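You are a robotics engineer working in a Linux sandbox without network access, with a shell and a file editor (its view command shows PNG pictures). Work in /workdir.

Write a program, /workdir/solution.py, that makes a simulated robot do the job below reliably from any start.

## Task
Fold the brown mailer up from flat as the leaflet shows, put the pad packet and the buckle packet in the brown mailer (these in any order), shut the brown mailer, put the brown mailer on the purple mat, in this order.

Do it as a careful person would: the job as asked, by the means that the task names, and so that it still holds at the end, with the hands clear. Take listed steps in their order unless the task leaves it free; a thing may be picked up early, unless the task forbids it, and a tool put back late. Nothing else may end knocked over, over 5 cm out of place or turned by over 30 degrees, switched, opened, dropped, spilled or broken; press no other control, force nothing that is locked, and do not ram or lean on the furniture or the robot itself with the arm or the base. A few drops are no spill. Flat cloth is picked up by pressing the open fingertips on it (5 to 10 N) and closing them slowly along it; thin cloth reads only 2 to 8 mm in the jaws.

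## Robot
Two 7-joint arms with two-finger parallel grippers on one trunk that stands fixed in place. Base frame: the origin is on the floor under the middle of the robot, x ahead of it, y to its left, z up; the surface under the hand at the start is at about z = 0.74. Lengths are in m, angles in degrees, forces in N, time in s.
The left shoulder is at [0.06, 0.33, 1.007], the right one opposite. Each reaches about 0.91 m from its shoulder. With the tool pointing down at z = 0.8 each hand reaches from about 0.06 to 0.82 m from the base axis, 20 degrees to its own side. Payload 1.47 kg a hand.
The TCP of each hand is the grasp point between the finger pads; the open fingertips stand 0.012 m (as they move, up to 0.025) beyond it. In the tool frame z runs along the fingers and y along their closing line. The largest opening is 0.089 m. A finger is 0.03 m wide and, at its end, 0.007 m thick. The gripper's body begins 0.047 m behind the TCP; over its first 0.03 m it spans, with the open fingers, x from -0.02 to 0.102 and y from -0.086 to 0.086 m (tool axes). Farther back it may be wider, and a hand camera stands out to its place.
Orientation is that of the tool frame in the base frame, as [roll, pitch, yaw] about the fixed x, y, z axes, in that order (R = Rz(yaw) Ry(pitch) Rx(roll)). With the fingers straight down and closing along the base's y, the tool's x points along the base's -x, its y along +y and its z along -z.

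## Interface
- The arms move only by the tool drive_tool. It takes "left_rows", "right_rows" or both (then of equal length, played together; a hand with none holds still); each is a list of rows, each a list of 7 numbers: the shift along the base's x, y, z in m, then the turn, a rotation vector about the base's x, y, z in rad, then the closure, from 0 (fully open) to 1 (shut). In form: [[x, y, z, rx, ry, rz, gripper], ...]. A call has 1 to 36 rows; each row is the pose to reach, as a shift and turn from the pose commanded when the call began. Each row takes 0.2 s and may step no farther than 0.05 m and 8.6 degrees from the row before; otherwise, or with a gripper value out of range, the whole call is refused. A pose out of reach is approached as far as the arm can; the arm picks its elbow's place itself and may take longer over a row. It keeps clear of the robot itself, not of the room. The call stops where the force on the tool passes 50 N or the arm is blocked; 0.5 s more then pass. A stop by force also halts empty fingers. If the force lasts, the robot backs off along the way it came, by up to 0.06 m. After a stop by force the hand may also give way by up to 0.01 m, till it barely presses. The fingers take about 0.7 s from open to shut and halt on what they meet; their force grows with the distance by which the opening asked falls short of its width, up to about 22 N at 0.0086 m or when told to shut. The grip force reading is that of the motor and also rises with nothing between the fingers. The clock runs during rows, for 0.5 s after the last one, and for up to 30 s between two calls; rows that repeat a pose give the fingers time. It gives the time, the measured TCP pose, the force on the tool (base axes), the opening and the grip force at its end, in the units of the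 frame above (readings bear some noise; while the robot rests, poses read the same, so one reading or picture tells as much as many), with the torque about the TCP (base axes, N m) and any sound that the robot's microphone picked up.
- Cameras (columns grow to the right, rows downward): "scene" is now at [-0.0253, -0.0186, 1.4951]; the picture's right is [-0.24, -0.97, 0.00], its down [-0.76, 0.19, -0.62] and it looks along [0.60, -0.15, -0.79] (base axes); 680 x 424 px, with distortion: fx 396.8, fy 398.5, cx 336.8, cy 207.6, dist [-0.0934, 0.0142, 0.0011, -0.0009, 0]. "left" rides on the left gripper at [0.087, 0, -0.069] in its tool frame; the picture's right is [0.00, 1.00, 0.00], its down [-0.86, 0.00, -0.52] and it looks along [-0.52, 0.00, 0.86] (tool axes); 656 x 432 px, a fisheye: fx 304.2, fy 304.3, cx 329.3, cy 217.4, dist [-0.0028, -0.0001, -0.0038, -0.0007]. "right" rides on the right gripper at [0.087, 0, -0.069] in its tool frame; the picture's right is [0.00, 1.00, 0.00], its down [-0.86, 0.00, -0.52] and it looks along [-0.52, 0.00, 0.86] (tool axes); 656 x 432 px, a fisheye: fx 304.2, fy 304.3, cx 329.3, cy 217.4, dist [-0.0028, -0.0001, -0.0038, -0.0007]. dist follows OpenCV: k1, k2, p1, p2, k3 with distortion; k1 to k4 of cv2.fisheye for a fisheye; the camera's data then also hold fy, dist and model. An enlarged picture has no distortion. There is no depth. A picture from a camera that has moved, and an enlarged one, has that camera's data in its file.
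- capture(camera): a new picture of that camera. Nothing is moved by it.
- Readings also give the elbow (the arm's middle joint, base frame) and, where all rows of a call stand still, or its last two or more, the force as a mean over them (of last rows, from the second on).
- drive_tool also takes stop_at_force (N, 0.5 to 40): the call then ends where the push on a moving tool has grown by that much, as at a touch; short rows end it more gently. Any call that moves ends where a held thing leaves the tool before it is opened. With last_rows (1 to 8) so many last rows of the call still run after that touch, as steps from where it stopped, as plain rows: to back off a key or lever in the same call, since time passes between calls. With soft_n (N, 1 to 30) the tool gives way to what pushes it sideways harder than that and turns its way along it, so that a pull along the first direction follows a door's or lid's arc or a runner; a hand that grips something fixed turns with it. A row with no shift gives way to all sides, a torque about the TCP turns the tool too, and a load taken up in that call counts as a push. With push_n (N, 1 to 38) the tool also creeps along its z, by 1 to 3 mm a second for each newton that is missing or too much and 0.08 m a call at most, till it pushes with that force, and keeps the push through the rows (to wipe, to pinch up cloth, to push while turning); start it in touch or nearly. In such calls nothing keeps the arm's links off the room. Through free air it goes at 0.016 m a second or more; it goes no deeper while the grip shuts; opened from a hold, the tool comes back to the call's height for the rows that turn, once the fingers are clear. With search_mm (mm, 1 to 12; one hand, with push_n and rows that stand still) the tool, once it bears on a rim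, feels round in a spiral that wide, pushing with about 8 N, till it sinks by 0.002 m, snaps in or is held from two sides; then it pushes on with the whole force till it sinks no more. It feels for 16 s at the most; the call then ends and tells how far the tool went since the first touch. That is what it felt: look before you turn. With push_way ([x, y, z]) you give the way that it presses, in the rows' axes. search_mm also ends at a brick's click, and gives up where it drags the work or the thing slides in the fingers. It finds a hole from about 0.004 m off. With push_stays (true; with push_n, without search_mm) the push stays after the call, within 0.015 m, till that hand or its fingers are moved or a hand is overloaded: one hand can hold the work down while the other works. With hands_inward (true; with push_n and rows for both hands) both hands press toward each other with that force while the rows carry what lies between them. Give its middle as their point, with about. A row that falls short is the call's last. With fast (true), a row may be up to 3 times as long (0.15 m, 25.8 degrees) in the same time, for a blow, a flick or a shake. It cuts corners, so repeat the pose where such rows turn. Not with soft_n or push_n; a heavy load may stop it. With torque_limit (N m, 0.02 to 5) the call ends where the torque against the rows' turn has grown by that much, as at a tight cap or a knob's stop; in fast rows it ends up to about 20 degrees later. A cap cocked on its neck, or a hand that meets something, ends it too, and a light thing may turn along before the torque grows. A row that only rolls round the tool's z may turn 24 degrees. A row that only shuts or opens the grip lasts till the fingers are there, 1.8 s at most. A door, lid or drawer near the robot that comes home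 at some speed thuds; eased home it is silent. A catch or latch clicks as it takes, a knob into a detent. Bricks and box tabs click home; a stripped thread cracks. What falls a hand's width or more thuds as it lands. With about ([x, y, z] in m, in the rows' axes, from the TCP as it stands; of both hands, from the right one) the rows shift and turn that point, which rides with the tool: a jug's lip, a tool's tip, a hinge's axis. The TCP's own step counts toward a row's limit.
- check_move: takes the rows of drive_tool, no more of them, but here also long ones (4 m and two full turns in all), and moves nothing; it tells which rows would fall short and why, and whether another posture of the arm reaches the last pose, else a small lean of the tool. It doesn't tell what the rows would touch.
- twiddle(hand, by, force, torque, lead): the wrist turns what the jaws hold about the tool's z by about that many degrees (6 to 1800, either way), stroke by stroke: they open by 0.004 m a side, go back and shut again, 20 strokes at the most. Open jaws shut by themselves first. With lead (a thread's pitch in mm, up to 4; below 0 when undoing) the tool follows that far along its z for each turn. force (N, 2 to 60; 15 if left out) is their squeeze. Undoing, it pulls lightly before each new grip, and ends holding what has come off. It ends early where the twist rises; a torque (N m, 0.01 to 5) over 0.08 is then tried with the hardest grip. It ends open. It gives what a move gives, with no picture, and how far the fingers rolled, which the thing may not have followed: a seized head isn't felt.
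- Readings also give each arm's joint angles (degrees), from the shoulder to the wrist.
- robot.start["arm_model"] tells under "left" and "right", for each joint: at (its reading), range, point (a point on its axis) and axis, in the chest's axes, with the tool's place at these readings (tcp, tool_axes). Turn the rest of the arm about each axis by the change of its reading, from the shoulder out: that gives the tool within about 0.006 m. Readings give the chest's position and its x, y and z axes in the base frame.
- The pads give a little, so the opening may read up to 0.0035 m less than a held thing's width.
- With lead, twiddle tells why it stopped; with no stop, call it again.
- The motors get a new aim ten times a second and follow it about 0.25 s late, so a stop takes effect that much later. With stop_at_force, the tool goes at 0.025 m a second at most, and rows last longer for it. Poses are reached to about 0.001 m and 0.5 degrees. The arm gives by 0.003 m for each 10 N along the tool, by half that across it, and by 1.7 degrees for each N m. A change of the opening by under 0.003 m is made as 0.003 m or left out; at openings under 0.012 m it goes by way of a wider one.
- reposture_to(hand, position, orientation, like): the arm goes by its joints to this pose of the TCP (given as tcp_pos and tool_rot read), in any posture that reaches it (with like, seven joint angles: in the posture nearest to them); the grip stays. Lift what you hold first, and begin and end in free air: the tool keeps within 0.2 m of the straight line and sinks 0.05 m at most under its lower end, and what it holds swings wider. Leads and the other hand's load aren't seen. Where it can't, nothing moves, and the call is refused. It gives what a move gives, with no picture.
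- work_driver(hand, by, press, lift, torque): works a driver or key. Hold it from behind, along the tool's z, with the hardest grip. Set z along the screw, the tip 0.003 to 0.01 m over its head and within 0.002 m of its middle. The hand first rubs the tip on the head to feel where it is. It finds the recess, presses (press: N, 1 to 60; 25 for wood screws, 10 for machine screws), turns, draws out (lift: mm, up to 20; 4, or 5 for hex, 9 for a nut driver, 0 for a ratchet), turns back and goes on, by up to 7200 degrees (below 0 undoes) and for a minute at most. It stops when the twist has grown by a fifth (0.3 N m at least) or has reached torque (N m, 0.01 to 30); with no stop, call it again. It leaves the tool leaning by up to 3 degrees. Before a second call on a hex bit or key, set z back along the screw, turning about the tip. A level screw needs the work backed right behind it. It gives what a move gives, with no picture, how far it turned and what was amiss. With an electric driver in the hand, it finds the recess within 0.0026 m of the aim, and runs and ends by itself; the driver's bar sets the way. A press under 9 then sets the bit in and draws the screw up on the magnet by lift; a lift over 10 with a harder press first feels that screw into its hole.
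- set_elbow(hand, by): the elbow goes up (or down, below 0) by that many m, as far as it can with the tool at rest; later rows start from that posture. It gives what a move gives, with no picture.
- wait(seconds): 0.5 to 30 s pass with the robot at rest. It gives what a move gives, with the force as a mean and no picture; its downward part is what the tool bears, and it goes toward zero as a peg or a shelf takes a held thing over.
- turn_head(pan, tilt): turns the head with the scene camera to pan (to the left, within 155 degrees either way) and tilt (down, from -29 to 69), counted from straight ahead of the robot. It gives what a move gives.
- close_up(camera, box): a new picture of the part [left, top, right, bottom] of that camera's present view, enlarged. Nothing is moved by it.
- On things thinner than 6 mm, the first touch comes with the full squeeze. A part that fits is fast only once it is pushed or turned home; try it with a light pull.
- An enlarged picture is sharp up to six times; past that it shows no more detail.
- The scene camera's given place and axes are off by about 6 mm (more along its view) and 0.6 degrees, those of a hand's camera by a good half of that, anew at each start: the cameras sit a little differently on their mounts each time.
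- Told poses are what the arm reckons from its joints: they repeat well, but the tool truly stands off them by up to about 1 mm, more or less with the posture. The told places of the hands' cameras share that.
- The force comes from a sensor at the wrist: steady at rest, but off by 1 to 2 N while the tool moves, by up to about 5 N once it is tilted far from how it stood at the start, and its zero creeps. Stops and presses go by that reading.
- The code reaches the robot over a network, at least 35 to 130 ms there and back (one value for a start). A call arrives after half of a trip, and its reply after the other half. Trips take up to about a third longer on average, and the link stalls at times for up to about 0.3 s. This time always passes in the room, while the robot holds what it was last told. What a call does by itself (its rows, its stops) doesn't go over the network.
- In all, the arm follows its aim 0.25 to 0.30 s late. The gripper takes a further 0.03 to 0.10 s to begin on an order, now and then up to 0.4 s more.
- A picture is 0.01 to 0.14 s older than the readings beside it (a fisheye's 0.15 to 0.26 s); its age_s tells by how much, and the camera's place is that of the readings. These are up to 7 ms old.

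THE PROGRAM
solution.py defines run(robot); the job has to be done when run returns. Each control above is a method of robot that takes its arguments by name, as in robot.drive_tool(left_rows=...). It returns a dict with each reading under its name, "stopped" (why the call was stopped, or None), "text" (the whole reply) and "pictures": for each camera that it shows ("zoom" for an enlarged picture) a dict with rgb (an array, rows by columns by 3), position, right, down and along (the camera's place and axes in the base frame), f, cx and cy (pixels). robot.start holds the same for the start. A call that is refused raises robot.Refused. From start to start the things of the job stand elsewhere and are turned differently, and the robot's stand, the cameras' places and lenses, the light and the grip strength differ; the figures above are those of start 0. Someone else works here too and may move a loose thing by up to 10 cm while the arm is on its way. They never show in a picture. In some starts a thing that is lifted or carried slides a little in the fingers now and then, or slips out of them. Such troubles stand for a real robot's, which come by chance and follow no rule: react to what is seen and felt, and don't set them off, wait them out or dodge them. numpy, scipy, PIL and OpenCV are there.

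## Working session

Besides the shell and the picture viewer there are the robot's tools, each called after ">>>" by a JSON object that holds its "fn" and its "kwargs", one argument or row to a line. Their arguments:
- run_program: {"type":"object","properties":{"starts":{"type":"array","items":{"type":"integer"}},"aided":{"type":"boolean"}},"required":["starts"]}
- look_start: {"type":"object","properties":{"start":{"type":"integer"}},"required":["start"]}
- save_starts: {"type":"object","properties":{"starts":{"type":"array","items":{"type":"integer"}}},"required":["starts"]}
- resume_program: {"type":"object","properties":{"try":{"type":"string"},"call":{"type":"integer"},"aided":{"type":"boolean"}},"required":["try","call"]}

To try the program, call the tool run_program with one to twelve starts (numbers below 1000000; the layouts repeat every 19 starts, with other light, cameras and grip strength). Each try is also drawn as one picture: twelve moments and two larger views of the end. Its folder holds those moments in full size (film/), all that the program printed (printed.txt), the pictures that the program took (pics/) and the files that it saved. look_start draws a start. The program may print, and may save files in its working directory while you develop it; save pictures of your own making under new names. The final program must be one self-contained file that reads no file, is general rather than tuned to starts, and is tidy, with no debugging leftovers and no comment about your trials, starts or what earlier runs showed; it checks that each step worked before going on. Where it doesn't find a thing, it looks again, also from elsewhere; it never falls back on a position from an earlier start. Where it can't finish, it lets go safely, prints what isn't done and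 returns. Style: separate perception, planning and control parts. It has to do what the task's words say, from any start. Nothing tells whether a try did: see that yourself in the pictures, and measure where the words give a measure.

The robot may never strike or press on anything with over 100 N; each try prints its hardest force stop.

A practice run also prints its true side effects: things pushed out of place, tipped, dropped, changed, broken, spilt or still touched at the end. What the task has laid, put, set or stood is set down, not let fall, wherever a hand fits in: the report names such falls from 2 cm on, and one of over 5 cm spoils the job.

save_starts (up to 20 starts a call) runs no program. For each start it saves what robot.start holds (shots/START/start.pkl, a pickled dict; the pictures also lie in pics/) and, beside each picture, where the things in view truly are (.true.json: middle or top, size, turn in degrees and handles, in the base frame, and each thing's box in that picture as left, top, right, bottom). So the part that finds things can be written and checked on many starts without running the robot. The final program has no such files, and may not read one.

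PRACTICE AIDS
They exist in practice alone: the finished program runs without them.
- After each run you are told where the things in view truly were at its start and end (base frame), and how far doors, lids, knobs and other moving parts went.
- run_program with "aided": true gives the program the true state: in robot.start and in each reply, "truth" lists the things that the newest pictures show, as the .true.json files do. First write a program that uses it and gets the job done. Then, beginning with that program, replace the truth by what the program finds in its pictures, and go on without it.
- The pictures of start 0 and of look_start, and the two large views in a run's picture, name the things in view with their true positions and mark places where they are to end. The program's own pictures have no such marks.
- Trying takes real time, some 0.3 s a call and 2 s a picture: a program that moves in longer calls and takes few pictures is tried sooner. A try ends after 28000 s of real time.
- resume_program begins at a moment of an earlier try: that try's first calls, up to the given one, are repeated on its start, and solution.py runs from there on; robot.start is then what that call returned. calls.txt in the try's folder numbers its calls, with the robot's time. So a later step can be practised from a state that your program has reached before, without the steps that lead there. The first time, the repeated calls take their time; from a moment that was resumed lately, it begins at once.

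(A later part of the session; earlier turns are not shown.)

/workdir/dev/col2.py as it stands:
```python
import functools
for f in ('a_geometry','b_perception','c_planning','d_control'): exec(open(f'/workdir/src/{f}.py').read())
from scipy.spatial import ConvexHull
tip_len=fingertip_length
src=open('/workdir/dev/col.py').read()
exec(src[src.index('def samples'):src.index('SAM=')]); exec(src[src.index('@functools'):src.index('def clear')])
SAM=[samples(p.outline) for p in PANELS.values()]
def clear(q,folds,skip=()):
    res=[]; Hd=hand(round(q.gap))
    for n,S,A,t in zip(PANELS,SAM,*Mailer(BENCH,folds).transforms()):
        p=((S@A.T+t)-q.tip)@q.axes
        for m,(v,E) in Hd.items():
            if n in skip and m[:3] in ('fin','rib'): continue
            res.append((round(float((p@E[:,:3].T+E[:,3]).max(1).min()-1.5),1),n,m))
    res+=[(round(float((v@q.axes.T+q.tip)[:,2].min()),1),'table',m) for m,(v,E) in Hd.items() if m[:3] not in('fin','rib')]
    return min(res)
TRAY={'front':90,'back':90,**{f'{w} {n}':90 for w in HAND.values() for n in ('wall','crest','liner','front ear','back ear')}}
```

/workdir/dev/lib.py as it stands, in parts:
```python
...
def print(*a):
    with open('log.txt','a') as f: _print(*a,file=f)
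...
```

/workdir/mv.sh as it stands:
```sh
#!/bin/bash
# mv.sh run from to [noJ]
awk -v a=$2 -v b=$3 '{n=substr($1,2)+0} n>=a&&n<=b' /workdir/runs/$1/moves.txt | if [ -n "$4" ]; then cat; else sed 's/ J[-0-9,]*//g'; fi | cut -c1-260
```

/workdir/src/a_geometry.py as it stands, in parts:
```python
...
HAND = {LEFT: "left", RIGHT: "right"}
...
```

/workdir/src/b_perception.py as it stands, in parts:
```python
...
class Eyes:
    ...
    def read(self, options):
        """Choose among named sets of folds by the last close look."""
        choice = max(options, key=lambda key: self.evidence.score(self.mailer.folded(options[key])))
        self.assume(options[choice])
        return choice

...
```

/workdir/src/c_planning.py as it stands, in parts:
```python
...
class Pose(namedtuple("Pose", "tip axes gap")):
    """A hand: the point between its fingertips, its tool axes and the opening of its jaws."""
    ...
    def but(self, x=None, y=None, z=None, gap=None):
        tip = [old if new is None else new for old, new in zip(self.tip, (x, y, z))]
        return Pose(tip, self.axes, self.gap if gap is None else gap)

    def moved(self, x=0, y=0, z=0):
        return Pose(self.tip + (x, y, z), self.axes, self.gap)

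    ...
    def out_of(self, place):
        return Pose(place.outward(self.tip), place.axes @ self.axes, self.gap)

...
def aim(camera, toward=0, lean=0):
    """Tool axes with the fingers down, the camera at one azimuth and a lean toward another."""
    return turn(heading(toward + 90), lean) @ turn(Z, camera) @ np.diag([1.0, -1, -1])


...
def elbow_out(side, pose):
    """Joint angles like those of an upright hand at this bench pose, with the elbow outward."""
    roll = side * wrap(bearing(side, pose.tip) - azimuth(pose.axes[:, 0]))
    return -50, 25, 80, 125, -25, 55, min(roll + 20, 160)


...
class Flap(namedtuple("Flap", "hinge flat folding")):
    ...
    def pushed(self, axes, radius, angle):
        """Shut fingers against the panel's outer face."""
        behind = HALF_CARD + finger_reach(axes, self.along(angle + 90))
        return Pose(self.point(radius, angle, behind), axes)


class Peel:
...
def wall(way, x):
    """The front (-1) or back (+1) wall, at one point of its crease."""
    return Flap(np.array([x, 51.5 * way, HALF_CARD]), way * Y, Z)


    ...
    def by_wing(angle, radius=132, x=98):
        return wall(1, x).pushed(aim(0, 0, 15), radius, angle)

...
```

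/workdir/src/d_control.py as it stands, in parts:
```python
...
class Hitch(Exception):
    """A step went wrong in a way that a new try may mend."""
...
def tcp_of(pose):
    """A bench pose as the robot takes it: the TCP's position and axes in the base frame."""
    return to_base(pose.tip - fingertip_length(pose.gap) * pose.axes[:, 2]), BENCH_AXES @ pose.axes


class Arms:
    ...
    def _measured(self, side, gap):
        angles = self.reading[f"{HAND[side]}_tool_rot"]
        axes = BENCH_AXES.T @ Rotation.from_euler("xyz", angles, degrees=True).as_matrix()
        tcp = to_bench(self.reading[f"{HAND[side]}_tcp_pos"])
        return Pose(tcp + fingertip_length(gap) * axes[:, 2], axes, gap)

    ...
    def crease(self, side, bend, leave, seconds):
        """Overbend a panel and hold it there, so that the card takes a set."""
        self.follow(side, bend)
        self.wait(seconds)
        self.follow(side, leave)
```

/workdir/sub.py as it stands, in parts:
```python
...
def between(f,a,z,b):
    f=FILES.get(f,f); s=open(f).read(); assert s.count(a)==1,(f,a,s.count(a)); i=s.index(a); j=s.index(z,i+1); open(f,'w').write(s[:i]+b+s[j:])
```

```bash
cd /workdir && for r in runs/069*; do echo $r $(grep -h "calib\|seen" $r/log.txt | awk '{print $NF}') "|" $(grep -h " find" $r/log.txt | awk '{print $NF}' | tail -1) "|" $(grep -h " track" $r/log.txt | awk '{print $NF}' | sed -n '3p;20p;35p'); done; ./mv.sh 069_start58 328 340 J | cut -c1-170
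```

```text
runs/069_start57 0.86 0.1,0.8,-0.2 0.71 -0.0,-0.8,0.1 | -0.4,0.1,0.2 | 0.2,-1.2,0.1 0.2,-1.0,-0.2
runs/069_start58 0.83 -0.2,-0.5,0.1 0.75 -0.0,-0.5,0.0 | -0.7,-0.0,0.0 | -0.0,-0.9,0.1 0.3,-0.4,0.1
runs/069_start59 0.76 -0.2,-0.4,0.1 0.70 0.0,-1.0,-0.0 | -0.8,-0.2,0.1 | 0.0,-1.3,-0.0 0.2,-1.5,-0.1
runs/069_start61 0.73 0.2,-1.1,-0.1 0.62 -0.3,-0.9,-0.6 | -1.1,0.0,-0.5 | -0.5,-1.2,-0.5
runs/069_start62 0.76 -0.4,-0.7,-0.4 0.81 0.2,-0.7,-0.3 | -0.9,0.7,-0.4 | 0.3,-1.0,-0.3 0.0,-0.9,-0.2
runs/069_start64 0.85 -0.4,0.2,-0.1 0.67 -0.8,-0.3,0.0 | -1.4,0.8,0.1 | -0.9,-0.7,-0.3
runs/069_start66 0.73 -0.6,1.0,0.3 0.79 0.1,0.2,0.1 | -1.6,1.5,0.1 | 0.5,-0.2,-0.1 0.2,-0.1,0.2
runs/069_start75 0.81 -1.8,0.1,0.4 0.73 -0.4,-0.7,0.0 | -1.5,-0.2,0.2 | -0.6,-0.9,0.1 -0.6,-1.0,-0.2
#328 _wait_at<stand_aside r 254.9,-19.1,259.4 g24.0 F4.6,1.3,-1.1 J-127,-24,90,140,82,121,-44 | 
#329 repose<_wait_at r 254.7,-18.8,259.5 g24.0 F-0.2,0.0,-0.5 J-87,47,121,122,-39,88,-104 | 
#332 repose<fold_wing r 185.2,21.0,129.8 g24.0 F3.2,0.8,-0.1 J-141,-44,119,114,78,116,-151 | 
#333 crease<fold_wing r 42.9,32.9,111.6 g0.0 F5.2,0.5,-0.6 J-84,-14,111,150,150,50,-149 | lid=-2 RWg=156
#334 wait<crease  | 
#335 crease<fold_wing r 174.0,1.9,132.3 g0.0 F4.3,1.3,-0.4 J-115,-22,102,145,92,89,-145 | lid=0 RWg=90
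#336 _wait_at<stand_aside r 255.2,-17.8,259.5 g0.0 F4.1,1.4,-0.4 J-94,-26,59,140,75,106,-132 | 
#337 let_go<withdraw l -85.4,-48.8,106.0 g30.4 F0.3,0.3,-0.1 J-60,39,103,144,-74,55,-88 | 
#338 let_go<withdraw l -170.1,-64.5,120.1 g30.4 F0.3,0.0,-0.2 J-84,53,116,156,-75,61,-97 | 
#339 _wait_at<stand_aside l -255.0,-21.1,260.2 g30.4 F0.0,-0.1,-0.2 J-95,64,132,141,-60,80,-121 | 
#340 repose<_wait_at l -254.7,-21.1,260.3 g30.4 F0.5,0.1,-0.2 J-86,47,120,122,-39,88,-104 | 
```

```bash
cd /workdir && ./ed <<'EOF'
sub('C','''    def by_wing(angle, radius=132, x=98):
        return wall(1, x).pushed(aim(0, 0, 15), radius, angle)
''','''    def by_wing(angle, radius=None, x=98):
        radius = radius or np.interp(angle, (75, 100, 125), (132, 118, 96))
        return wall(1, x).pushed(aim(0, 0, 15), radius, angle)
''')
sub('C','''    """Paths that lift the back wall by the lid's wing, overbend it and leave it."""''','''    """Paths that lift the back wall by the lid's wing, overbend it and leave it.

    The push moves down as the wall resists more, which spares the lid's crease.
    """''')
sub('C','by_wall(126, 110, 50)','by_wall(126, 80, 50)')
sub('C','''    towards, leans = ((5, -38), (46, 40)) if way > 0 else ((-35, -15), (35, 35))

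    def pushing(angle):
        axes = aim(-104 - 4 * way, *(np.interp(angle, (0, 90), v) for v in (towards, leans)))
''','''    towards, leans = ((5, -38), (46, 52, 52, 40)) if way > 0 else ((-35, -15), (35,) * 4)

    def pushing(angle):
        axes = aim(-104 - 4 * way, np.interp(angle, (0, 90), towards),
                   np.interp(angle, (-10, 20, 60, 100), leans))
''')
sub('J','''        return self.eyes.read({
            angle: {name: angle, **{f"{word} {name} ear": -25 * (angle > 60)
                                    for word in HAND.values()}} for angle in range(0, 111, 2)})
''','''        ears = [f"{word} {name} ear" for word in HAND.values()]
        return self.eyes.read({angle: {name: angle, **dict.fromkeys(ears, -25 * (angle > 60))}
                               for angle in (*range(0, 51, 2), *range(70, 111, 2))})
''')
between('D','''        pose = pose.out_of(frame or self.frame).but(gap=self.aims[side].gap)''','''    def stand_aside''','''        goal = pose.out_of(frame or self.frame).but(gap=self.aims[side].gap)
        for higher in (0, 8, 20):
            pose = goal.moved(z=higher)
            position, axes = tcp_of(pose)
            with suppress(self.robot.Refused):
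                self.reading = self.robot.reposture_to(
                    hand=HAND[side], position=position.tolist(),
                    orientation=Rotation.from_matrix(axes).as_euler("xyz", degrees=True).tolist(),
                    like=[float(angle) for angle in posture or elbow_out(side, pose)])
                break
        else:
            raise Hitch("the arm finds no way to its next pose")
        self.aims[side] = self._measured(side, pose.gap) if self.reading["stopped"] else pose
        if self.reading["stopped"]:
            raise Hitch(self.reading["stopped"])

''')
EOF
sed -n '/def repose/,/def stand_aside/p' src/d_control.py; cat > /tmp/a.py <<'EOF'
exec(open('/workdir/dev/col2.py').read())
def by_wall(angle, radius=48, x=10): return wall(1, x).pushed(aim(0, 90, 12), radius, angle)
for r,x in ((110,50),(80,50),(50,10)): print(r,x,[clear(by_wall(126,r,x),{'front':90,'back':b,'lid':l},skip=('right wing','lid','back')) for b,l in ((122,4),(122,0),(118,0))])
EOF
python3 /tmp/a.py; ls pics | head -50
```

```text
    def repose(self, side, pose, posture=None, frame=None):
        """Go through free air by the joints, into a known posture. The jaws stay as they are."""
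        goal = pose.out_of(frame or self.frame).but(gap=self.aims[side].gap)
        for higher in (0, 8, 20):
            pose = goal.moved(z=higher)
            position, axes = tcp_of(pose)
            with suppress(self.robot.Refused):
                self.reading = self.robot.reposture_to(
                    hand=HAND[side], position=position.tolist(),
                    orientation=Rotation.from_matrix(axes).as_euler("xyz", degrees=True).tolist(),
                    like=[float(angle) for angle in posture or elbow_out(side, pose)])
                break
        else:
            raise Hitch("the arm finds no way to its next pose")
        self.aims[side] = self._measured(side, pose.gap) if self.reading["stopped"] else pose
        if self.reading["stopped"]:
            raise Hitch(self.reading["stopped"])

    def stand_aside(self, *sides):
110 50 [(11.8, 'tuck', 'shell'), (4.8, 'tuck', 'shell'), (-4.4, 'tuck', 'shell')]
80 50 [(11.8, 'tuck', 'shell'), (6.3, 'tuck', 'shell'), (-1.5, 'tuck', 'shell')]
50 10 [(11.7, 'lid', 'shell'), (7.8, 'lid', 'shell'), (1.3, 'lid', 'shell')]
scenes_0.png
scenes_12.png
scenes_18.png
scenes_6.png
t.png
t2.png
```

```bash
cd /workdir && ./ed <<'EOF'
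sub('C','FRONT_PINCH = Pose((25, -51.5, 28), aim(180))','FRONT_PINCH = Pose((25, -51.5, 32), aim(180))')
EOF
./mk "truth=False,tries=4" && ./mv.sh 069_start62 360 372 | cut -c1-170; grep -h -B1 -A1 "slipped" runs/06[78]*/log.txt | cut -c1-150
```

```text
#360 pick<pack l -289.7,535.6,27.2 g74.1 F-0.2,-0.1,0.2 | 
#361 probe<pick l -289.5,535.5,6.0 g74.1 F-0.3,-0.1,0.4 | 
#362 pick<pack l -290.0,535.6,30.4 g47.3 F-0.2,0.0,0.3 |  pad -290.0,533.0,-80.0 z35 t0
#364 pack l -190.7,-25.5,30.3 g47.3 F-0.4,-0.1,0.3 |  pad -194.0,435.0,111.0 z35 t0
#365 pack l -26.1,-0.1,75.1 g46.9 F-0.6,-0.2,0.5 |  pad -34.0,460.0,90.0 z11 t0
#366 set_down<pack l -26.7,0.2,72.7 g38.1 F-0.1,-0.3,0.2 | 
#367 retreat<withdraw l -16.0,-19.9,159.9 g50.0 F0.0,-0.2,0.1 | 
#368 _wait_at<stand_aside l -254.7,-19.3,260.3 g50.0 F-0.1,-0.1,0.4 | 
#369 repose<_wait_at l -254.7,-18.2,260.2 g50.0 F-0.1,0.1,0.8 | 
#370 repose<_wait_at l -428.2,-107.0,249.7 g50.0 F0.1,0.4,0.5 | 
#372 repose<hold_wall l -164.4,-45.9,115.3 g50.0 F-0.3,-0.2,0.6 | 
  #257 ['pack'] ['stopped in row 13 (left hand): the held thing left the tool; the commanded pose is now the measured one']
  #257 HITCH the load slipped from the fingers
  #261 track 0.017 err -0.1,-0.0,-0.3
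```

>>> {"fn": "run_program", "kwargs": {
  "starts": [60,63,65,67,68,69,70,71,72,73,74,64],
  "aided": true
}}

```text
start 60: the program ran to its end; ended at 804 s after 398 calls; force stops 0; side effects: none; picture: runs/070_start60/film.png
truly, at the start (base frame, m): brown mailer middle [0.482, -0.086, 0.742], turned -94.0 degrees; pad packet middle [0.478, 0.319, 0.748], turned -126.0 degrees; brown mailer inside top [0.486, -0.086, 0.743], turned -94.0 degrees; buckle packet middle [0.668, 0.158, 0.748], turned -56.0 degrees; purple mat top [0.57, -0.4, 0.742], turned -90.0 degrees; lamp box middle [0.46, 0.721, 0.761], turned -3.0 degrees; brown mailer right inner wall middle [0.469, -0.265, 0.743], turned to 0.0 degrees (shut 90.0, open 0.0); brown mailer right wall top middle [0.471, -0.234, 0.743], turned to 0.1 degrees (shut 90.0, open 0.0); brown mailer right outer wall middle [0.473, -0.202, 0.742], turned to 1.0 degrees (shut 90.0, open 0.0); brown mailer right front ear middle [0.395, -0.187, 0.742], turned to -0.0 degrees (shut 90.0, open 0.0); pad box middle [0.46, 0.809, 0.756], turned -2.0 degrees; header sign middle [0.64, 0.745, 0.785], turned 0.0 degrees; brown mailer right back ear middle [0.552, -0.198, 0.742], turned to -0.0 degrees (shut 90.0, open 0.0); brown mailer front wall middle [0.402, -0.08, 0.742], turned to 0.0 degrees (shut 90.0, open 0.0); brown mailer right lid wing middle [0.633, -0.194, 0.742], turned to 0.0 degrees (shut 90.0, open 0.0); brown mailer back wall middle [0.561, -0.091, 0.742], turned to -0.0 degrees (shut 90.0, open 0.0)
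truly, at the end (base frame, m): brown mailer middle [0.57, -0.4, 0.743], turned -89.0 degrees; pad packet middle [0.575, -0.373, 0.753], turned -180.0 degrees; brown mailer front wall middle [0.519, -0.4, 0.772], turned to 89.3 degrees (shut 90.0, open 0.0); brown mailer tuck flap middle [0.522, -0.4, 0.771], turned to 88.4 degrees (shut 90.0, open 0.0); brown mailer lid middle [0.571, -0.4, 0.798], turned to 91.2 degrees (shut 90.0, open 0.0); brown mailer right wall top middle [0.572, -0.485, 0.8], turned to 92.4 degrees (shut 90.0, open 0.0); brown mailer right front ear middle [0.542, -0.485, 0.771], turned to 89.4 degrees (shut 90.0, open 0.0); brown mailer left wall top middle [0.569, -0.314, 0.8], turned to 92.3 degrees (shut 90.0, open 0.0); brown mailer right lid wing middle [0.572, -0.477, 0.778], turned to 88.9 degrees (shut 90.0, open 0.0); brown mailer left front ear middle [0.54, -0.315, 0.771], turned to 89.6 degrees (shut 90.0, open 0.0); brown mailer right inner wall middle [0.572, -0.481, 0.773], turned to 86.9 degrees (shut 90.0, open 0.0); brown mailer right outer wall middle [0.572, -0.488, 0.772], turned to 89.5 degrees (shut 90.0, open 0.0); brown mailer left lid wing middle [0.57, -0.322, 0.778], turned to 89.0 degrees (shut 90.0, open 0.0); brown mailer left inner wall middle [0.569, -0.318, 0.773], turned to 86.9 degrees (shut 90.0, open 0.0); brown mailer left outer wall middle [0.569, -0.311, 0.772], turned to 89.5 degrees (shut 90.0, open 0.0); brown mailer back wall middle [0.621, -0.399, 0.772], turned to 91.1 degrees (shut 90.0, open 0.0)
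truly, parts that move: brown mailer right inner wall turns from 90 (shut) to 0 (open) degrees: 0 at the start, 0 to 109.5 on the way, 86.9 at the end; brown mailer right wall top turns from 90 (shut) to 0 (open) degrees: 0.1 at the start, 0.1 to 94.1 on the way, 92.4 at the end; brown mailer right outer wall turns from 90 (shut) to 0 (open) degrees: 1 at the start, -0 to 90.5 on the way, 89.5 at the end; brown mailer right front ear turns from 90 (shut) to 0 (open) degrees: -0 at the start, -59.8 to 159.2 on the way, 89.4 at the end; brown mailer right back ear turns from 90 (shut) to 0 (open) degrees: -0 at the start, -51.6 to 155.5 on the way, 89.5 at the end; brown mailer front wall turns from 90 (shut) to 0 (open) degrees: 0 at the start, 0 to 155.3 on the way, 89.3 at the end; brown mailer right lid wing turns from 90 (shut) to 0 (open) degrees: 0 at the start, -9.1 to 155.6 on the way, 88.9 at the end; brown mailer back wall turns from 90 (shut) to 0 (open) degrees: -0 at the start, -0 to 155.3 on the way, 91.1 at the end

start 63: the program ran to its end; ended at 782 s after 387 calls; force stops 0; side effects: none; picture: runs/070_start63/film.png
truly, at the start (base frame, m): brown mailer middle [0.514, 0.032, 0.741], turned -69.0 degrees; pad packet middle [0.437, 0.315, 0.748], turned -147.0 degrees; brown mailer inside top [0.518, 0.033, 0.743], turned -69.0 degrees; buckle packet middle [0.588, 0.302, 0.748], turned -27.0 degrees; purple mat top [0.57, -0.35, 0.742], turned -90.0 degrees; brown mailer right front ear middle [0.479, -0.096, 0.741], turned to -0.0 degrees (shut 90.0, open 0.0); brown mailer right outer wall middle [0.556, -0.077, 0.741], turned to -0.0 degrees (shut 90.0, open 0.0); brown mailer left inner wall middle [0.45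, 0.2, 0.741], turned to -0.0 degrees (shut 90.0, open 0.0); brown mailer front wall middle [0.44, 0.004, 0.741], turned to 0.0 degrees (shut 90.0, open 0.0); brown mailer right wall top middle [0.567, -0.107, 0.741], turned to -0.0 degrees (shut 90.0, open 0.0); brown mailer right inner wall middle [0.578, -0.136, 0.741], turned to -0.0 degrees (shut 90.0, open 0.0); brown mailer left wall top middle [0.461, 0.171, 0.741], turned to -0.0 degrees (shut 90.0, open 0.0); brown mailer left back ear middle [0.549, 0.16, 0.741], turned to 0.0 degrees (shut 90.0, open 0.0); brown mailer left outer wall middle [0.473, 0.141, 0.741], turned to -0.0 degrees (shut 90.0, open 0.0); brown mailer right back ear middle [0.626, -0.041, 0.741], turned to 0.0 degrees (shut 90.0, open 0.0); brown mailer left lid wing middle [0.628, 0.18, 0.741], turned to 0.0 degrees (shut 90.0, open 0.0)
truly, at the end (base frame, m): brown mailer middle [0.572, -0.35, 0.743], turned -90.0 degrees; pad packet middle [0.576, -0.322, 0.753], turned 0.0 degrees; brown mailer inside top [0.576, -0.349, 0.745], turned -90.0 degrees; purple mat top [0.57, -0.35, 0.742], turned -90.0 degrees; brown mailer front wall middle [0.52, -0.35, 0.772], turned to 89.3 degrees (shut 90.0, open 0.0); brown mailer right wall top middle [0.572, -0.435, 0.8], turned to 92.5 degrees (shut 90.0, open 0.0); brown mailer tuck flap middle [0.523, -0.35, 0.771], turned to 88.3 degrees (shut 90.0, open 0.0); brown mailer right front ear middle [0.543, -0.435, 0.771], turned to 89.5 degrees (shut 90.0, open 0.0); brown mailer lid middle [0.572, -0.35, 0.798], turned to 91.2 degrees (shut 90.0, open 0.0); brown mailer right lid wing middle [0.573, -0.427, 0.778], turned to 88.9 degrees (shut 90.0, open 0.0); brown mailer right inner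 wall middle [0.572, -0.431, 0.773], turned to 86.8 degrees (shut 90.0, open 0.0); brown mailer right outer wall middle [0.572, -0.438, 0.772], turned to 89.5 degrees (shut 90.0, open 0.0); brown mailer left wall top middle [0.571, -0.264, 0.8], turned to 92.4 degrees (shut 90.0, open 0.0); brown mailer left front ear middle [0.542, -0.265, 0.771], turned to 89.6 degrees (shut 90.0, open 0.0); brown mailer left lid wing middle [0.572, -0.272, 0.778], turned to 88.9 degrees (shut 90.0, open 0.0); brown mailer left inner wall middle [0.571, -0.268, 0.773], turned to 86.9 degrees (shut 90.0, open 0.0)
truly, parts that move: brown mailer right front ear turns from 90 (shut) to 0 (open) degrees: -0 at the start, -57.6 to 159.5 on the way, 89.5 at the end; brown mailer right outer wall turns from 90 (shut) to 0 (open) degrees: -0 at the start, -0 to 90.4 on the way, 89.5 at the end; brown mailer left inner wall turns from 90 (shut) to 0 (open) degrees: -0 at the start, -0 to 108.8 on the way, 86.9 at the end; brown mailer front wall turns from 90 (shut) to 0 (open) degrees: 0 at the start, -0.1 to 154.7 on the way, 89.3 at the end; brown mailer right wall top turns from 90 (shut) to 0 (open) degrees: -0 at the start, -0 to 94.3 on the way, 92.5 at the end; brown mailer right inner wall turns from 90 (shut) to 0 (open) degrees: -0 at the start, -0 to 110.3 on the way, 86.8 at the end; brown mailer left wall top turns from 90 (shut) to 0 (open) degrees: -0 at the start, -0.6 to 94.3 on the way, 92.4 at the end; brown mailer left back ear turns from 90 (shut) to 0 (open) degrees: 0 at the start, -53.1 to 157 on the way, 89.5 at the end

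start 65: the program ran to its end; ended at 405 s after 192 calls; force stops 1, the hardest at 56 N; side effects: none; picture: runs/070_start65/film.png
truly, at the start (base frame, m): brown mailer middle [0.43, -0.156, 0.742], turned -60.0 degrees; pad packet middle [0.345, 0.15, 0.748], turned 4.0 degrees; brown mailer inside top [0.434, -0.154, 0.743], turned -60.0 degrees; buckle packet middle [0.55, 0.197, 0.748], turned -36.0 degrees; purple mat top [0.47, -0.45, 0.742], turned -90.0 degrees; brown mailer right front ear middle [0.416, -0.288, 0.742], turned to -0.0 degrees (shut 90.0, open 0.0); brown mailer left lid wing middle [0.518, 0.008, 0.742], turned to 0.0 degrees (shut 90.0, open 0.0); brown mailer right wall top middle [0.505, -0.285, 0.743], turned to 0.0 degrees (shut 90.0, open 0.0); brown mailer right outer wall middle [0.489, -0.257, 0.742], turned to 1.1 degrees (shut 90.0, open 0.0); brown mailer left back ear middle [0.444, -0.024, 0.742], turned to 0.0 degrees (shut 90.0, open 0.0); brown mailer right inner wall middle [0.52, -0.311, 0.743], turned to 0.0 degrees (shut 90.0, open 0.0); brown mailer left inner wall middle [0.34, 0.0, 0.742], turned to 0.0 degrees (shut 90.0, open 0.0); brown mailer left wall top middle [0.355, -0.027, 0.742], turned to 0.0 degrees (shut 90.0, open 0.0); brown mailer front wall middle [0.361, -0.196, 0.742], turned to -0.0 degrees (shut 90.0, open 0.0); brown mailer left outer wall middle [0.371, -0.055, 0.742], turned to 0.0 degrees (shut 90.0, open 0.0); brown mailer right back ear middle [0.552, -0.209, 0.742], turned to -0.0 degrees (shut 90.0, open 0.0)
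truly, at the end (base frame, m): brown mailer middle [0.437, 0.057, 0.741], turned 90.0 degrees; pad packet middle [0.456, 0.297, 0.748], turned 4.0 degrees; brown mailer inside top [0.433, 0.057, 0.743], turned 90.0 degrees; buckle packet middle [0.585, 0.248, 0.748], turned -37.0 degrees; purple mat top [0.47, -0.45, 0.742], turned -90.0 degrees; brown mailer right lid wing middle [0.353, 0.155, 0.822], turned to -0.9 degrees (shut 90.0, open 0.0); brown mailer tuck flap middle [0.39, 0.057, 0.88], turned to 46.5 degrees (shut 90.0, open 0.0); brown mailer right back ear middle [0.363, 0.164, 0.757], turned to 0.0 degrees (shut 90.0, open 0.0); brown mailer lid middle [0.353, 0.057, 0.821], turned to 73.0 degrees (shut 90.0, open 0.0); brown mailer right inner wall middle [0.437, 0.237, 0.743], turned to 0.5 degrees (shut 90.0, open 0.0); brown mailer right wall top middle [0.437, 0.206, 0.742], turned to 0.7 degrees (shut 90.0, open 0.0); brown mailer right front ear middle [0.5, 0.161, 0.768], turned to -28.7 degrees (shut 90.0, open 0.0); brown mailer right outer wall middle [0.437, 0.174, 0.742], turned to 0.4 degrees (shut 90.0, open 0.0); brown mailer left lid wing middle [0.352, -0.041, 0.822], turned to -1.5 degrees (shut 90.0, open 0.0); brown mailer left inner wall middle [0.436, -0.123, 0.743], turned to 0.2 degrees (shut 90.0, open 0.0); brown mailer back wall middle [0.362, 0.057, 0.758], turned to 34.2 degrees (shut 90.0, open 0.0)
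truly, parts that move: brown mailer right front ear turns from 90 (shut) to 0 (open) degrees: -0 at the start, -56.3 to -0 on the way, -28.7 at the end; brown mailer left lid wing turns from 90 (shut) to 0 (open) degrees: 0 at the start, -8 to 1.5 on the way, -1.5 at the end; brown mailer right wall top turns from 90 (shut) to 0 (open) degrees: 0 at the start, 0 to 0.7 on the way, 0.7 at the end; brown mailer right outer wall turns from 90 (shut) to 0 (open) degrees: 1.1 at the start, 0 to 1.1 on the way, 0.4 at the end; brown mailer left back ear turns from 90 (shut) to 0 (open) degrees: 0 at the start, 0 to 0.8 on the way, 0.8 at the end; brown mailer right inner wall turns from 90 (shut) to 0 (open) degrees: 0 at the start, 0 to 0.5 on the way, 0.5 at the end; brown mailer left inner wall turns from 90 (shut) to 0 (open) degrees: 0 at the start, 0 to 0.4 on the way, 0.2 at the end; brown mailer left wall top turns from 90 (shut) to 0 (open) degrees: 0 at the start, -0.4 to 0 on the way, -0.2 at the end

start 67: the program ran to its end; ended at 853 s after 418 calls; force stops 0; side effects: none; picture: runs/070_start67/film.png
truly, at the start (base frame, m): brown mailer middle [0.483, 0.019, 0.741], turned -103.0 degrees; pad packet middle [0.728, 0.32, 0.748], turned -75.0 degrees; brown mailer inside top [0.486, 0.018, 0.743], turned -103.0 degrees; buckle packet middle [0.71, 0.427, 0.748], turned -177.0 degrees; purple mat top [0.57, -0.35, 0.742], turned -90.0 degrees; brown mailer right front ear middle [0.382, -0.068, 0.741], turned to -0.0 degrees (shut 90.0, open 0.0); lamp box middle [0.46, 0.771, 0.761], turned -3.0 degrees; brown mailer right outer wall middle [0.456, -0.095, 0.741], turned to -0.0 degrees (shut 90.0, open 0.0); brown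 mailer right wall top middle [0.449, -0.126, 0.741], turned to -0.0 degrees (shut 90.0, open 0.0); brown mailer right inner wall middle [0.442, -0.156, 0.741], turned to -0.0 degrees (shut 90.0, open 0.0); brown mailer front wall middle [0.405, 0.037, 0.741], turned to 0.0 degrees (shut 90.0, open 0.0); brown mailer right back ear middle [0.535, -0.104, 0.741], turned to 0.0 degrees (shut 90.0, open 0.0); brown mailer back wall middle [0.561, 0.001, 0.741], turned to -0.0 degrees (shut 90.0, open 0.0); pad box middle [0.46, 0.859, 0.756], turned -2.0 degrees; brown mailer left front ear middle [0.43, 0.141, 0.741], turned to -0.0 degrees (shut 90.0, open 0.0); brown mailer right lid wing middle [0.615, -0.112, 0.741], turned to 0.0 degrees (shut 90.0, open 0.0)
truly, at the end (base frame, m): brown mailer middle [0.575, -0.35, 0.743], turned -89.0 degrees; pad packet middle [0.58, -0.324, 0.753], turned -179.0 degrees; brown mailer front wall middle [0.524, -0.351, 0.772], turned to 89.3 degrees (shut 90.0, open 0.0); brown mailer tuck flap middle [0.527, -0.351, 0.771], turned to 88.4 degrees (shut 90.0, open 0.0); brown mailer right wall top middle [0.576, -0.435, 0.8], turned to 92.7 degrees (shut 90.0, open 0.0); brown mailer right front ear middle [0.547, -0.436, 0.771], turned to 89.5 degrees (shut 90.0, open 0.0); brown mailer lid middle [0.576, -0.35, 0.798], turned to 91.1 degrees (shut 90.0, open 0.0); brown mailer right lid wing middle [0.577, -0.428, 0.778], turned to 88.9 degrees (shut 90.0, open 0.0); brown mailer right inner wall middle [0.576, -0.432, 0.773], turned to 86.6 degrees (shut 90.0, open 0.0); brown mailer right outer wall middle [0.576, -0.439, 0.772], turned to 89.5 degrees (shut 90.0, open 0.0); brown mailer left wall top middle [0.575,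 -0.265, 0.8], turned to 92.5 degrees (shut 90.0, open 0.0); brown mailer left front ear middle [0.545, -0.266, 0.771], turned to 89.7 degrees (shut 90.0, open 0.0); brown mailer left lid wing middle [0.576, -0.273, 0.778], turned to 89.5 degrees (shut 90.0, open 0.0); brown mailer left inner wall middle [0.575, -0.269, 0.773], turned to 86.7 degrees (shut 90.0, open 0.0); brown mailer left outer wall middle [0.575, -0.262, 0.772], turned to 89.5 degrees (shut 90.0, open 0.0); brown mailer back wall middle [0.626, -0.35, 0.772], turned to 91.1 degrees (shut 90.0, open 0.0)
truly, parts that move: brown mailer right front ear turns from 90 (shut) to 0 (open) degrees: -0 at the start, -66 to 159.6 on the way, 89.5 at the end; brown mailer right outer wall turns from 90 (shut) to 0 (open) degrees: -0 at the start, -0 to 90.5 on the way, 89.5 at the end; brown mailer right wall top turns from 90 (shut) to 0 (open) degrees: -0 at the start, -0 to 94.3 on the way, 92.7 at the end; brown mailer right inner wall turns from 90 (shut) to 0 (open) degrees: -0 at the start, -0 to 110 on the way, 86.6 at the end; brown mailer front wall turns from 90 (shut) to 0 (open) degrees: 0 at the start, -0.1 to 157.3 on the way, 89.3 at the end; brown mailer right back ear turns from 90 (shut) to 0 (open) degrees: 0 at the start, -54.8 to 154.8 on the way, 89.5 at the end; brown mailer back wall turns from 90 (shut) to 0 (open) degrees: -0 at the start, -0 to 156.2 on the way, 91.1 at the end; brown mailer left front ear turns from 90 (shut) to 0 (open) degrees: -0 at the start, -66 to 161.4 on the way, 89.7 at the end

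start 68: the program ran to its end; ended at 384 s after 188 calls; force stops 1, the hardest at 54 N; side effects: none; picture: runs/070_start68/film.png
truly, at the start (base frame, m): brown mailer middle [0.52, -0.035, 0.741], turned -118.0 degrees; pad packet middle [0.529, 0.342, 0.748], turned 41.0 degrees; brown mailer inside top [0.523, -0.037, 0.743], turned -118.0 degrees; buckle packet middle [0.42, 0.247, 0.748], turned -129.0 degrees; purple mat top [0.57, -0.35, 0.742], turned -90.0 degrees; brown mailer right wall top middle [0.45, -0.167, 0.741], turned to -0.0 degrees (shut 90.0, open 0.0); brown mailer right outer wall middle [0.465, -0.139, 0.741], turned to -0.0 degrees (shut 90.0, open 0.0); brown mailer right inner wall middle [0.436, -0.194, 0.741], turned to -0.0 degrees (shut 90.0, open 0.0); brown mailer right front ear middle [0.4, -0.094, 0.741], turned to -0.0 degrees (shut 90.0, open 0.0); brown mailer right back ear middle [0.539, -0.167, 0.741], turned to 0.0 degrees (shut 90.0, open 0.0); brown mailer left front ear middle [0.5, 0.096, 0.741], turned to -0.0 degrees (shut 90.0, open 0.0); brown mailer front wall middle [0.449, 0.002, 0.741], turned to 0.0 degrees (shut 90.0, open 0.0); brown mailer back wall middle [0.591, -0.073, 0.741], turned to -0.0 degrees (shut 90.0, open 0.0); brown mailer right lid wing middle [0.615, -0.196, 0.741], turned to 0.0 degrees (shut 90.0, open 0.0); brown mailer left inner wall middle [0.604, 0.124, 0.741], turned to -0.0 degrees (shut 90.0, open 0.0); brown mailer left wall top middle [0.589, 0.096, 0.741], turned to -0.0 degrees (shut 90.0, open 0.0)
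truly, at the end (base frame, m): brown mailer middle [0.427, 0.001, 0.742], turned -94.0 degrees; pad packet middle [0.529, 0.342, 0.748], turned 41.0 degrees; brown mailer inside top [0.431, 0.0, 0.743], turned -94.0 degrees; buckle packet middle [0.444, 0.432, 0.748], turned -129.0 degrees; purple mat top [0.57, -0.35, 0.742], turned -90.0 degrees; brown mailer right lid wing middle [0.519, -0.103, 0.824], turned to 1.2 degrees (shut 90.0, open 0.0); brown mailer left lid wing middle [0.532, 0.092, 0.824], turned to -1.1 degrees (shut 90.0, open 0.0); brown mailer left inner wall middle [0.438, 0.18, 0.741], turned to 0.4 degrees (shut 90.0, open 0.0); brown mailer left front ear middle [0.37, 0.109, 0.768], turned to -29.3 degrees (shut 90.0, open 0.0); brown mailer right inner wall middle [0.416, -0.179, 0.742], turned to -0.0 degrees (shut 90.0, open 0.0); brown mailer left wall top middle [0.436, 0.149, 0.742], turned to -0.4 degrees (shut 90.0, open 0.0); brown mailer right wall top middle [0.418, -0.148, 0.742], turned to -0.0 degrees (shut 90.0, open 0.0); brown mailer right front ear middle [0.358, -0.1, 0.768], turned to -29.3 degrees (shut 90.0, open 0.0); brown mailer tuck flap middle [0.527, -0.006, 0.898], turned to -0.8 degrees (shut 90.0, open 0.0); brown mailer left outer wall middle [0.434, 0.117, 0.742], turned to 0.0 degrees (shut 90.0, open 0.0); brown mailer right outer wall middle [0.42, -0.116, 0.742], turned to 0.0 degrees (shut 90.0, open 0.0)
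truly, parts that move: brown mailer right wall top turns from 90 (shut) to 0 (open) degrees: -0 at the start, -0 to -0 on the way, -0 at the end; brown mailer right outer wall turns from 90 (shut) to 0 (open) degrees: -0 at the start, -0 to 0.3 on the way, 0 at the end; brown mailer right inner wall turns from 90 (shut) to 0 (open) degrees: -0 at the start, -0 to -0 on the way, -0 at the end; brown mailer right front ear turns from 90 (shut) to 0 (open) degrees: -0 at the start, -59.2 to -0 on the way, -29.3 at the end; brown mailer right back ear turns from 90 (shut) to 0 (open) degrees: 0 at the start, 0 to 0.2 on the way, 0.2 at the end; brown mailer left front ear turns from 90 (shut) to 0 (open) degrees: -0 at the start, -59.2 to 0.1 on the way, -29.3 at the end; brown mailer front wall turns from 90 (shut) to 0 (open) degrees: 0 at the start, -0.1 to 155.2 on the way, 88.7 at the end; brown mailer back wall turns from 90 (shut) to 0 (open) degrees: -0 at the start, -0 to 87.8 on the way, 33.8 at the end

start 69: the program ran to its end; ended at 865 s after 406 calls; force stops 0; side effects: none; picture: runs/070_start69/film.png
truly, at the start (base frame, m): brown mailer middle [0.617, 0.097, 0.741], turned -151.0 degrees; pad packet middle [0.526, 0.332, 0.748], turned 158.0 degrees; brown mailer inside top [0.619, 0.093, 0.743], turned -151.0 degrees; buckle packet middle [0.775, 0.319, 0.748], turned -137.0 degrees; purple mat top [0.62, -0.4, 0.742], turned -90.0 degrees; brown mailer front wall middle [0.578, 0.166, 0.741], turned to 0.0 degrees (shut 90.0, open 0.0); brown mailer right inner wall middle [0.46, 0.009, 0.741], turned to -0.0 degrees (shut 90.0, open 0.0); brown mailer right front ear middle [0.485, 0.113, 0.741], turned to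 -0.0 degrees (shut 90.0, open 0.0); brown mailer left front ear middle [0.672, 0.218, 0.741], turned to -0.0 degrees (shut 90.0, open 0.0); brown mailer right wall top middle [0.487, 0.024, 0.741], turned to -0.0 degrees (shut 90.0, open 0.0); brown mailer right outer wall middle [0.515, 0.04, 0.741], turned to -0.0 degrees (shut 90.0, open 0.0); brown mailer right back ear middle [0.562, -0.024, 0.741], turned to 0.0 degrees (shut 90.0, open 0.0); brown mailer right lid wing middle [0.61, -0.089, 0.741], turned to 0.0 degrees (shut 90.0, open 0.0); brown mailer left outer wall middle [0.719, 0.154, 0.741], turned to -0.0 degrees (shut 90.0, open 0.0); brown mailer left wall top middle [0.747, 0.17, 0.741], turned to -0.0 degrees (shut 90.0, open 0.0); brown mailer left inner wall middle [0.774, 0.185, 0.741], turned to -0.0 degrees (shut 90.0, open 0.0)
truly, at the end (base frame, m): brown mailer middle [0.623, -0.399, 0.743], turned -89.0 degrees; pad packet middle [0.625, -0.376, 0.753], turned 2.0 degrees; brown mailer front wall middle [0.571, -0.4, 0.772], turned to 89.3 degrees (shut 90.0, open 0.0); brown mailer tuck flap middle [0.574, -0.4, 0.771], turned to 88.4 degrees (shut 90.0, open 0.0); brown mailer right front ear middle [0.595, -0.485, 0.771], turned to 89.5 degrees (shut 90.0, open 0.0); brown mailer lid middle [0.623, -0.399, 0.798], turned to 91.2 degrees (shut 90.0, open 0.0); brown mailer right wall top middle [0.624, -0.484, 0.8], turned to 92.5 degrees (shut 90.0, open 0.0); brown mailer left front ear middle [0.592, -0.315, 0.771], turned to 89.6 degrees (shut 90.0, open 0.0); brown mailer left wall top middle [0.621, -0.314, 0.8], turned to 92.7 degrees (shut 90.0, open 0.0); brown mailer right lid wing middle [0.625, -0.477, 0.778], turned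 to 89.0 degrees (shut 90.0, open 0.0); brown mailer right inner wall middle [0.624, -0.481, 0.773], turned to 86.8 degrees (shut 90.0, open 0.0); brown mailer right outer wall middle [0.624, -0.488, 0.772], turned to 89.5 degrees (shut 90.0, open 0.0); brown mailer left lid wing middle [0.622, -0.322, 0.778], turned to 89.5 degrees (shut 90.0, open 0.0); brown mailer left inner wall middle [0.621, -0.318, 0.773], turned to 86.6 degrees (shut 90.0, open 0.0); brown mailer left outer wall middle [0.621, -0.311, 0.772], turned to 89.5 degrees (shut 90.0, open 0.0); brown mailer back wall middle [0.674, -0.398, 0.772], turned to 91.1 degrees (shut 90.0, open 0.0)
truly, parts that move: brown mailer front wall turns from 90 (shut) to 0 (open) degrees: 0 at the start, -0.3 to 156.3 on the way, 89.3 at the end; brown mailer right inner wall turns from 90 (shut) to 0 (open) degrees: -0 at the start, -0 to 109.7 on the way, 86.8 at the end; brown mailer right front ear turns from 90 (shut) to 0 (open) degrees: -0 at the start, -63 to 159.6 on the way, 89.5 at the end; brown mailer left front ear turns from 90 (shut) to 0 (open) degrees: -0 at the start, -63 to 163.2 on the way, 89.6 at the end; brown mailer right wall top turns from 90 (shut) to 0 (open) degrees: -0 at the start, -0 to 94.2 on the way, 92.5 at the end; brown mailer right outer wall turns from 90 (shut) to 0 (open) degrees: -0 at the start, -0 to 90.4 on the way, 89.5 at the end; brown mailer right back ear turns from 90 (shut) to 0 (open) degrees: 0 at the start, -53.1 to 154 on the way, 89.4 at the end; brown mailer right lid wing turns from 90 (shut) to 0 (open) degrees: 0 at the start, -9.5 to 154.1 on the way, 89 at the end

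start 70: the program ran to its end; ended at 453 s after 223 calls; force stops 0; side effects: spares box is still touched; picture: runs/070_start70/film.png
truly, at the start (base frame, m): brown mailer middle [0.478, -0.043, 0.741], turned -170.0 degrees; pad packet middle [0.414, 0.206, 0.748], turned -100.0 degrees; brown mailer inside top [0.479, -0.047, 0.743], turned -170.0 degrees; buckle packet middle [0.575, 0.192, 0.748], turned -61.0 degrees; purple mat top [0.52, -0.45, 0.742], turned -90.0 degrees; brown mailer front wall middle [0.465, 0.036, 0.741], turned to 0.0 degrees (shut 90.0, open 0.0); brown mailer right front ear middle [0.359, 0.016, 0.741], turned to -0.0 degrees (shut 90.0, open 0.0); brown mailer left front ear middle [0.571, 0.053, 0.741], turned to -0.0 degrees (shut 90.0, open 0.0); brown mailer right outer wall middle [0.363, -0.063, 0.741], turned to -0.0 degrees (shut 90.0, open 0.0); brown mailer left outer wall middle [0.594, -0.023, 0.741], turned to -0.0 degrees (shut 90.0, open 0.0); brown mailer right wall top middle [0.332, -0.068, 0.741], turned to -0.0 degrees (shut 90.0, open 0.0); brown mailer right lid wing middle [0.409, -0.216, 0.741], turned to 0.0 degrees (shut 90.0, open 0.0); brown mailer left wall top middle [0.625, -0.018, 0.741], turned to -0.0 degrees (shut 90.0, open 0.0); brown mailer right back ear middle [0.386, -0.139, 0.741], turned to 0.0 degrees (shut 90.0, open 0.0); brown mailer right inner wall middle [0.301, -0.073, 0.741], turned to -0.0 degrees (shut 90.0, open 0.0); brown mailer lid middle [0.505, -0.199, 0.741], turned to -0.0 degrees (shut 90.0, open 0.0)
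truly, at the end (base frame, m): brown mailer middle [0.455, 0.001, 0.741], turned -91.0 degrees; pad packet middle [0.457, 0.292, 0.748], turned -100.0 degrees; brown mailer inside top [0.459, 0.001, 0.743], turned -91.0 degrees; buckle packet middle [0.607, 0.273, 0.748], turned -62.0 degrees; purple mat top [0.52, -0.45, 0.742], turned -90.0 degrees; brown mailer left outer wall middle [0.458, 0.118, 0.742], turned to 0.1 degrees (shut 90.0, open 0.0); brown mailer front wall middle [0.399, 0.002, 0.769], turned to 81.3 degrees (shut 90.0, open 0.0); brown mailer left front ear middle [0.391, 0.107, 0.767], turned to -30.7 degrees (shut 90.0, open 0.0); brown mailer left back ear middle [0.532, 0.107, 0.757], turned to 0.0 degrees (shut 90.0, open 0.0); brown mailer left wall top middle [0.459, 0.15, 0.742], turned to -0.5 degrees (shut 90.0, open 0.0); brown mailer back wall middle [0.531, -0.001, 0.757], turned to 33.7 degrees (shut 90.0, open 0.0); brown mailer left lid wing middle [0.538, 0.097, 0.82], turned to -3.6 degrees (shut 90.0, open 0.0); brown mailer lid middle [0.535, -0.001, 0.819], turned to 79.0 degrees (shut 90.0, open 0.0); brown mailer left inner wall middle [0.459, 0.181, 0.742], turned to 0.4 degrees (shut 90.0, open 0.0); brown mailer right front ear middle [0.42, -0.082, 0.772], turned to 91.8 degrees (shut 90.0, open 0.0); brown mailer tuck flap middle [0.52, -0.001, 0.89], turned to -33.6 degrees (shut 90.0, open 0.0)
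truly, parts that move: brown mailer front wall turns from 90 (shut) to 0 (open) degrees: 0 at the start, 0 to 155.9 on the way, 81.3 at the end; brown mailer right front ear turns from 90 (shut) to 0 (open) degrees: -0 at the start, -61.7 to 159.9 on the way, 91.8 at the end; brown mailer left front ear turns from 90 (shut) to 0 (open) degrees: -0 at the start, -61.7 to 0.1 on the way, -30.7 at the end; brown mailer right outer wall turns from 90 (shut) to 0 (open) degrees: -0 at the start, -0 to 0.3 on the way, 0.2 at the end; brown mailer left outer wall turns from 90 (shut) to 0 (open) degrees: -0 at the start, -0.1 to 0.8 on the way, 0.1 at the end; brown mailer right wall top turns from 90 (shut) to 0 (open) degrees: -0 at the start, -0 to -0 on the way, -0 at the end; brown mailer right lid wing turns from 90 (shut) to 0 (open) degrees: 0 at the start, -17 to 0.4 on the way, -1.9 at the end; brown mailer left wall top turns from 90 (shut) to 0 (open) degrees: -0 at the start, -0.8 to -0 on the way, -0.5 at the end

start 71: the program ran to its end; ended at 885 s after 432 calls; force stops 0; side effects: none; picture: runs/070_start71/film.png
truly, at the start (base frame, m): brown mailer middle [0.576, -0.029, 0.742], turned -134.0 degrees; pad packet middle [0.738, 0.236, 0.748], turned 176.0 degrees; brown mailer inside top [0.579, -0.032, 0.744], turned -134.0 degrees; buckle packet middle [0.584, 0.221, 0.748], turned -37.0 degrees; purple mat top [0.57, -0.35, 0.742], turned -90.0 degrees; brown mailer right inner wall middle [0.451, -0.158, 0.743], turned to -0.0 degrees (shut 90.0, open 0.0); brown mailer right wall top middle [0.472, -0.135, 0.743], turned to -0.0 degrees (shut 90.0, open 0.0); brown mailer right outer wall middle [0.494, -0.113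, 0.742], turned to -0.0 degrees (shut 90.0, open 0.0); brown mailer right front ear middle [0.445, -0.051, 0.742], turned to -0.0 degrees (shut 90.0, open 0.0); brown mailer right back ear middle [0.557, -0.161, 0.743], turned to -0.0 degrees (shut 90.0, open 0.0); brown mailer right lid wing middle [0.622, -0.21, 0.743], turned to 0.2 degrees (shut 90.0, open 0.0); lamp box middle [0.46, 0.771, 0.761], turned -3.0 degrees; brown mailer front wall middle [0.519, 0.027, 0.742], turned to 0.0 degrees (shut 90.0, open 0.0); brown mailer back wall middle [0.634, -0.085, 0.743], turned to 0.1 degrees (shut 90.0, open 0.0); brown mailer lid middle [0.69, -0.14, 0.743], turned to 0.0 degrees (shut 90.0, open 0.0); pad box middle [0.46, 0.859, 0.756], turned -2.0 degrees
truly, at the end (base frame, m): brown mailer middle [0.573, -0.349, 0.743], turned -89.0 degrees; pad packet middle [0.575, -0.322, 0.753], turned 0.0 degrees; brown mailer front wall middle [0.521, -0.35, 0.772], turned to 89.3 degrees (shut 90.0, open 0.0); brown mailer tuck flap middle [0.524, -0.35, 0.771], turned to 88.4 degrees (shut 90.0, open 0.0); brown mailer right wall top middle [0.574, -0.435, 0.8], turned to 92.8 degrees (shut 90.0, open 0.0); brown mailer right front ear middle [0.544, -0.435, 0.771], turned to 89.5 degrees (shut 90.0, open 0.0); brown mailer lid middle [0.573, -0.349, 0.798], turned to 91.2 degrees (shut 90.0, open 0.0); brown mailer right lid wing middle [0.575, -0.427, 0.778], turned to 89.0 degrees (shut 90.0, open 0.0); brown mailer right inner wall middle [0.574, -0.431, 0.772], turned to 86.4 degrees (shut 90.0, open 0.0); brown mailer right outer wall middle [0.574, -0.438, 0.772], turned to 89.5 degrees (shut 90.0, open 0.0); brown mailer left wall top middle [0.572,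 -0.264, 0.8], turned to 92.7 degrees (shut 90.0, open 0.0); brown mailer left front ear middle [0.543, -0.265, 0.771], turned to 89.7 degrees (shut 90.0, open 0.0); brown mailer left lid wing middle [0.573, -0.272, 0.778], turned to 89.0 degrees (shut 90.0, open 0.0); brown mailer left inner wall middle [0.572, -0.268, 0.773], turned to 86.6 degrees (shut 90.0, open 0.0); brown mailer left outer wall middle [0.572, -0.261, 0.772], turned to 89.5 degrees (shut 90.0, open 0.0); brown mailer back wall middle [0.624, -0.349, 0.772], turned to 91.1 degrees (shut 90.0, open 0.0)
truly, parts that move: brown mailer right inner wall turns from 90 (shut) to 0 (open) degrees: -0 at the start, -0 to 109.5 on the way, 86.4 at the end; brown mailer right wall top turns from 90 (shut) to 0 (open) degrees: -0 at the start, -0 to 94.4 on the way, 92.8 at the end; brown mailer right outer wall turns from 90 (shut) to 0 (open) degrees: -0 at the start, -0 to 90.4 on the way, 89.5 at the end; brown mailer right front ear turns from 90 (shut) to 0 (open) degrees: -0 at the start, -61.6 to 161.4 on the way, 89.5 at the end; brown mailer right back ear turns from 90 (shut) to 0 (open) degrees: -0 at the start, -53.3 to 154 on the way, 89.5 at the end; brown mailer right lid wing turns from 90 (shut) to 0 (open) degrees: 0.2 at the start, -9.4 to 154.8 on the way, 89 at the end; brown mailer front wall turns from 90 (shut) to 0 (open) degrees: 0 at the start, 0 to 155.9 on the way, 89.3 at the end; brown mailer back wall turns from 90 (shut) to 0 (open) degrees: 0.1 at the start, -0 to 155.8 on the way, 91.1 at the end

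start 72: the program ran to its end; ended at 822 s after 417 calls; force stops 0; side effects: none; picture: runs/070_start72/film.png
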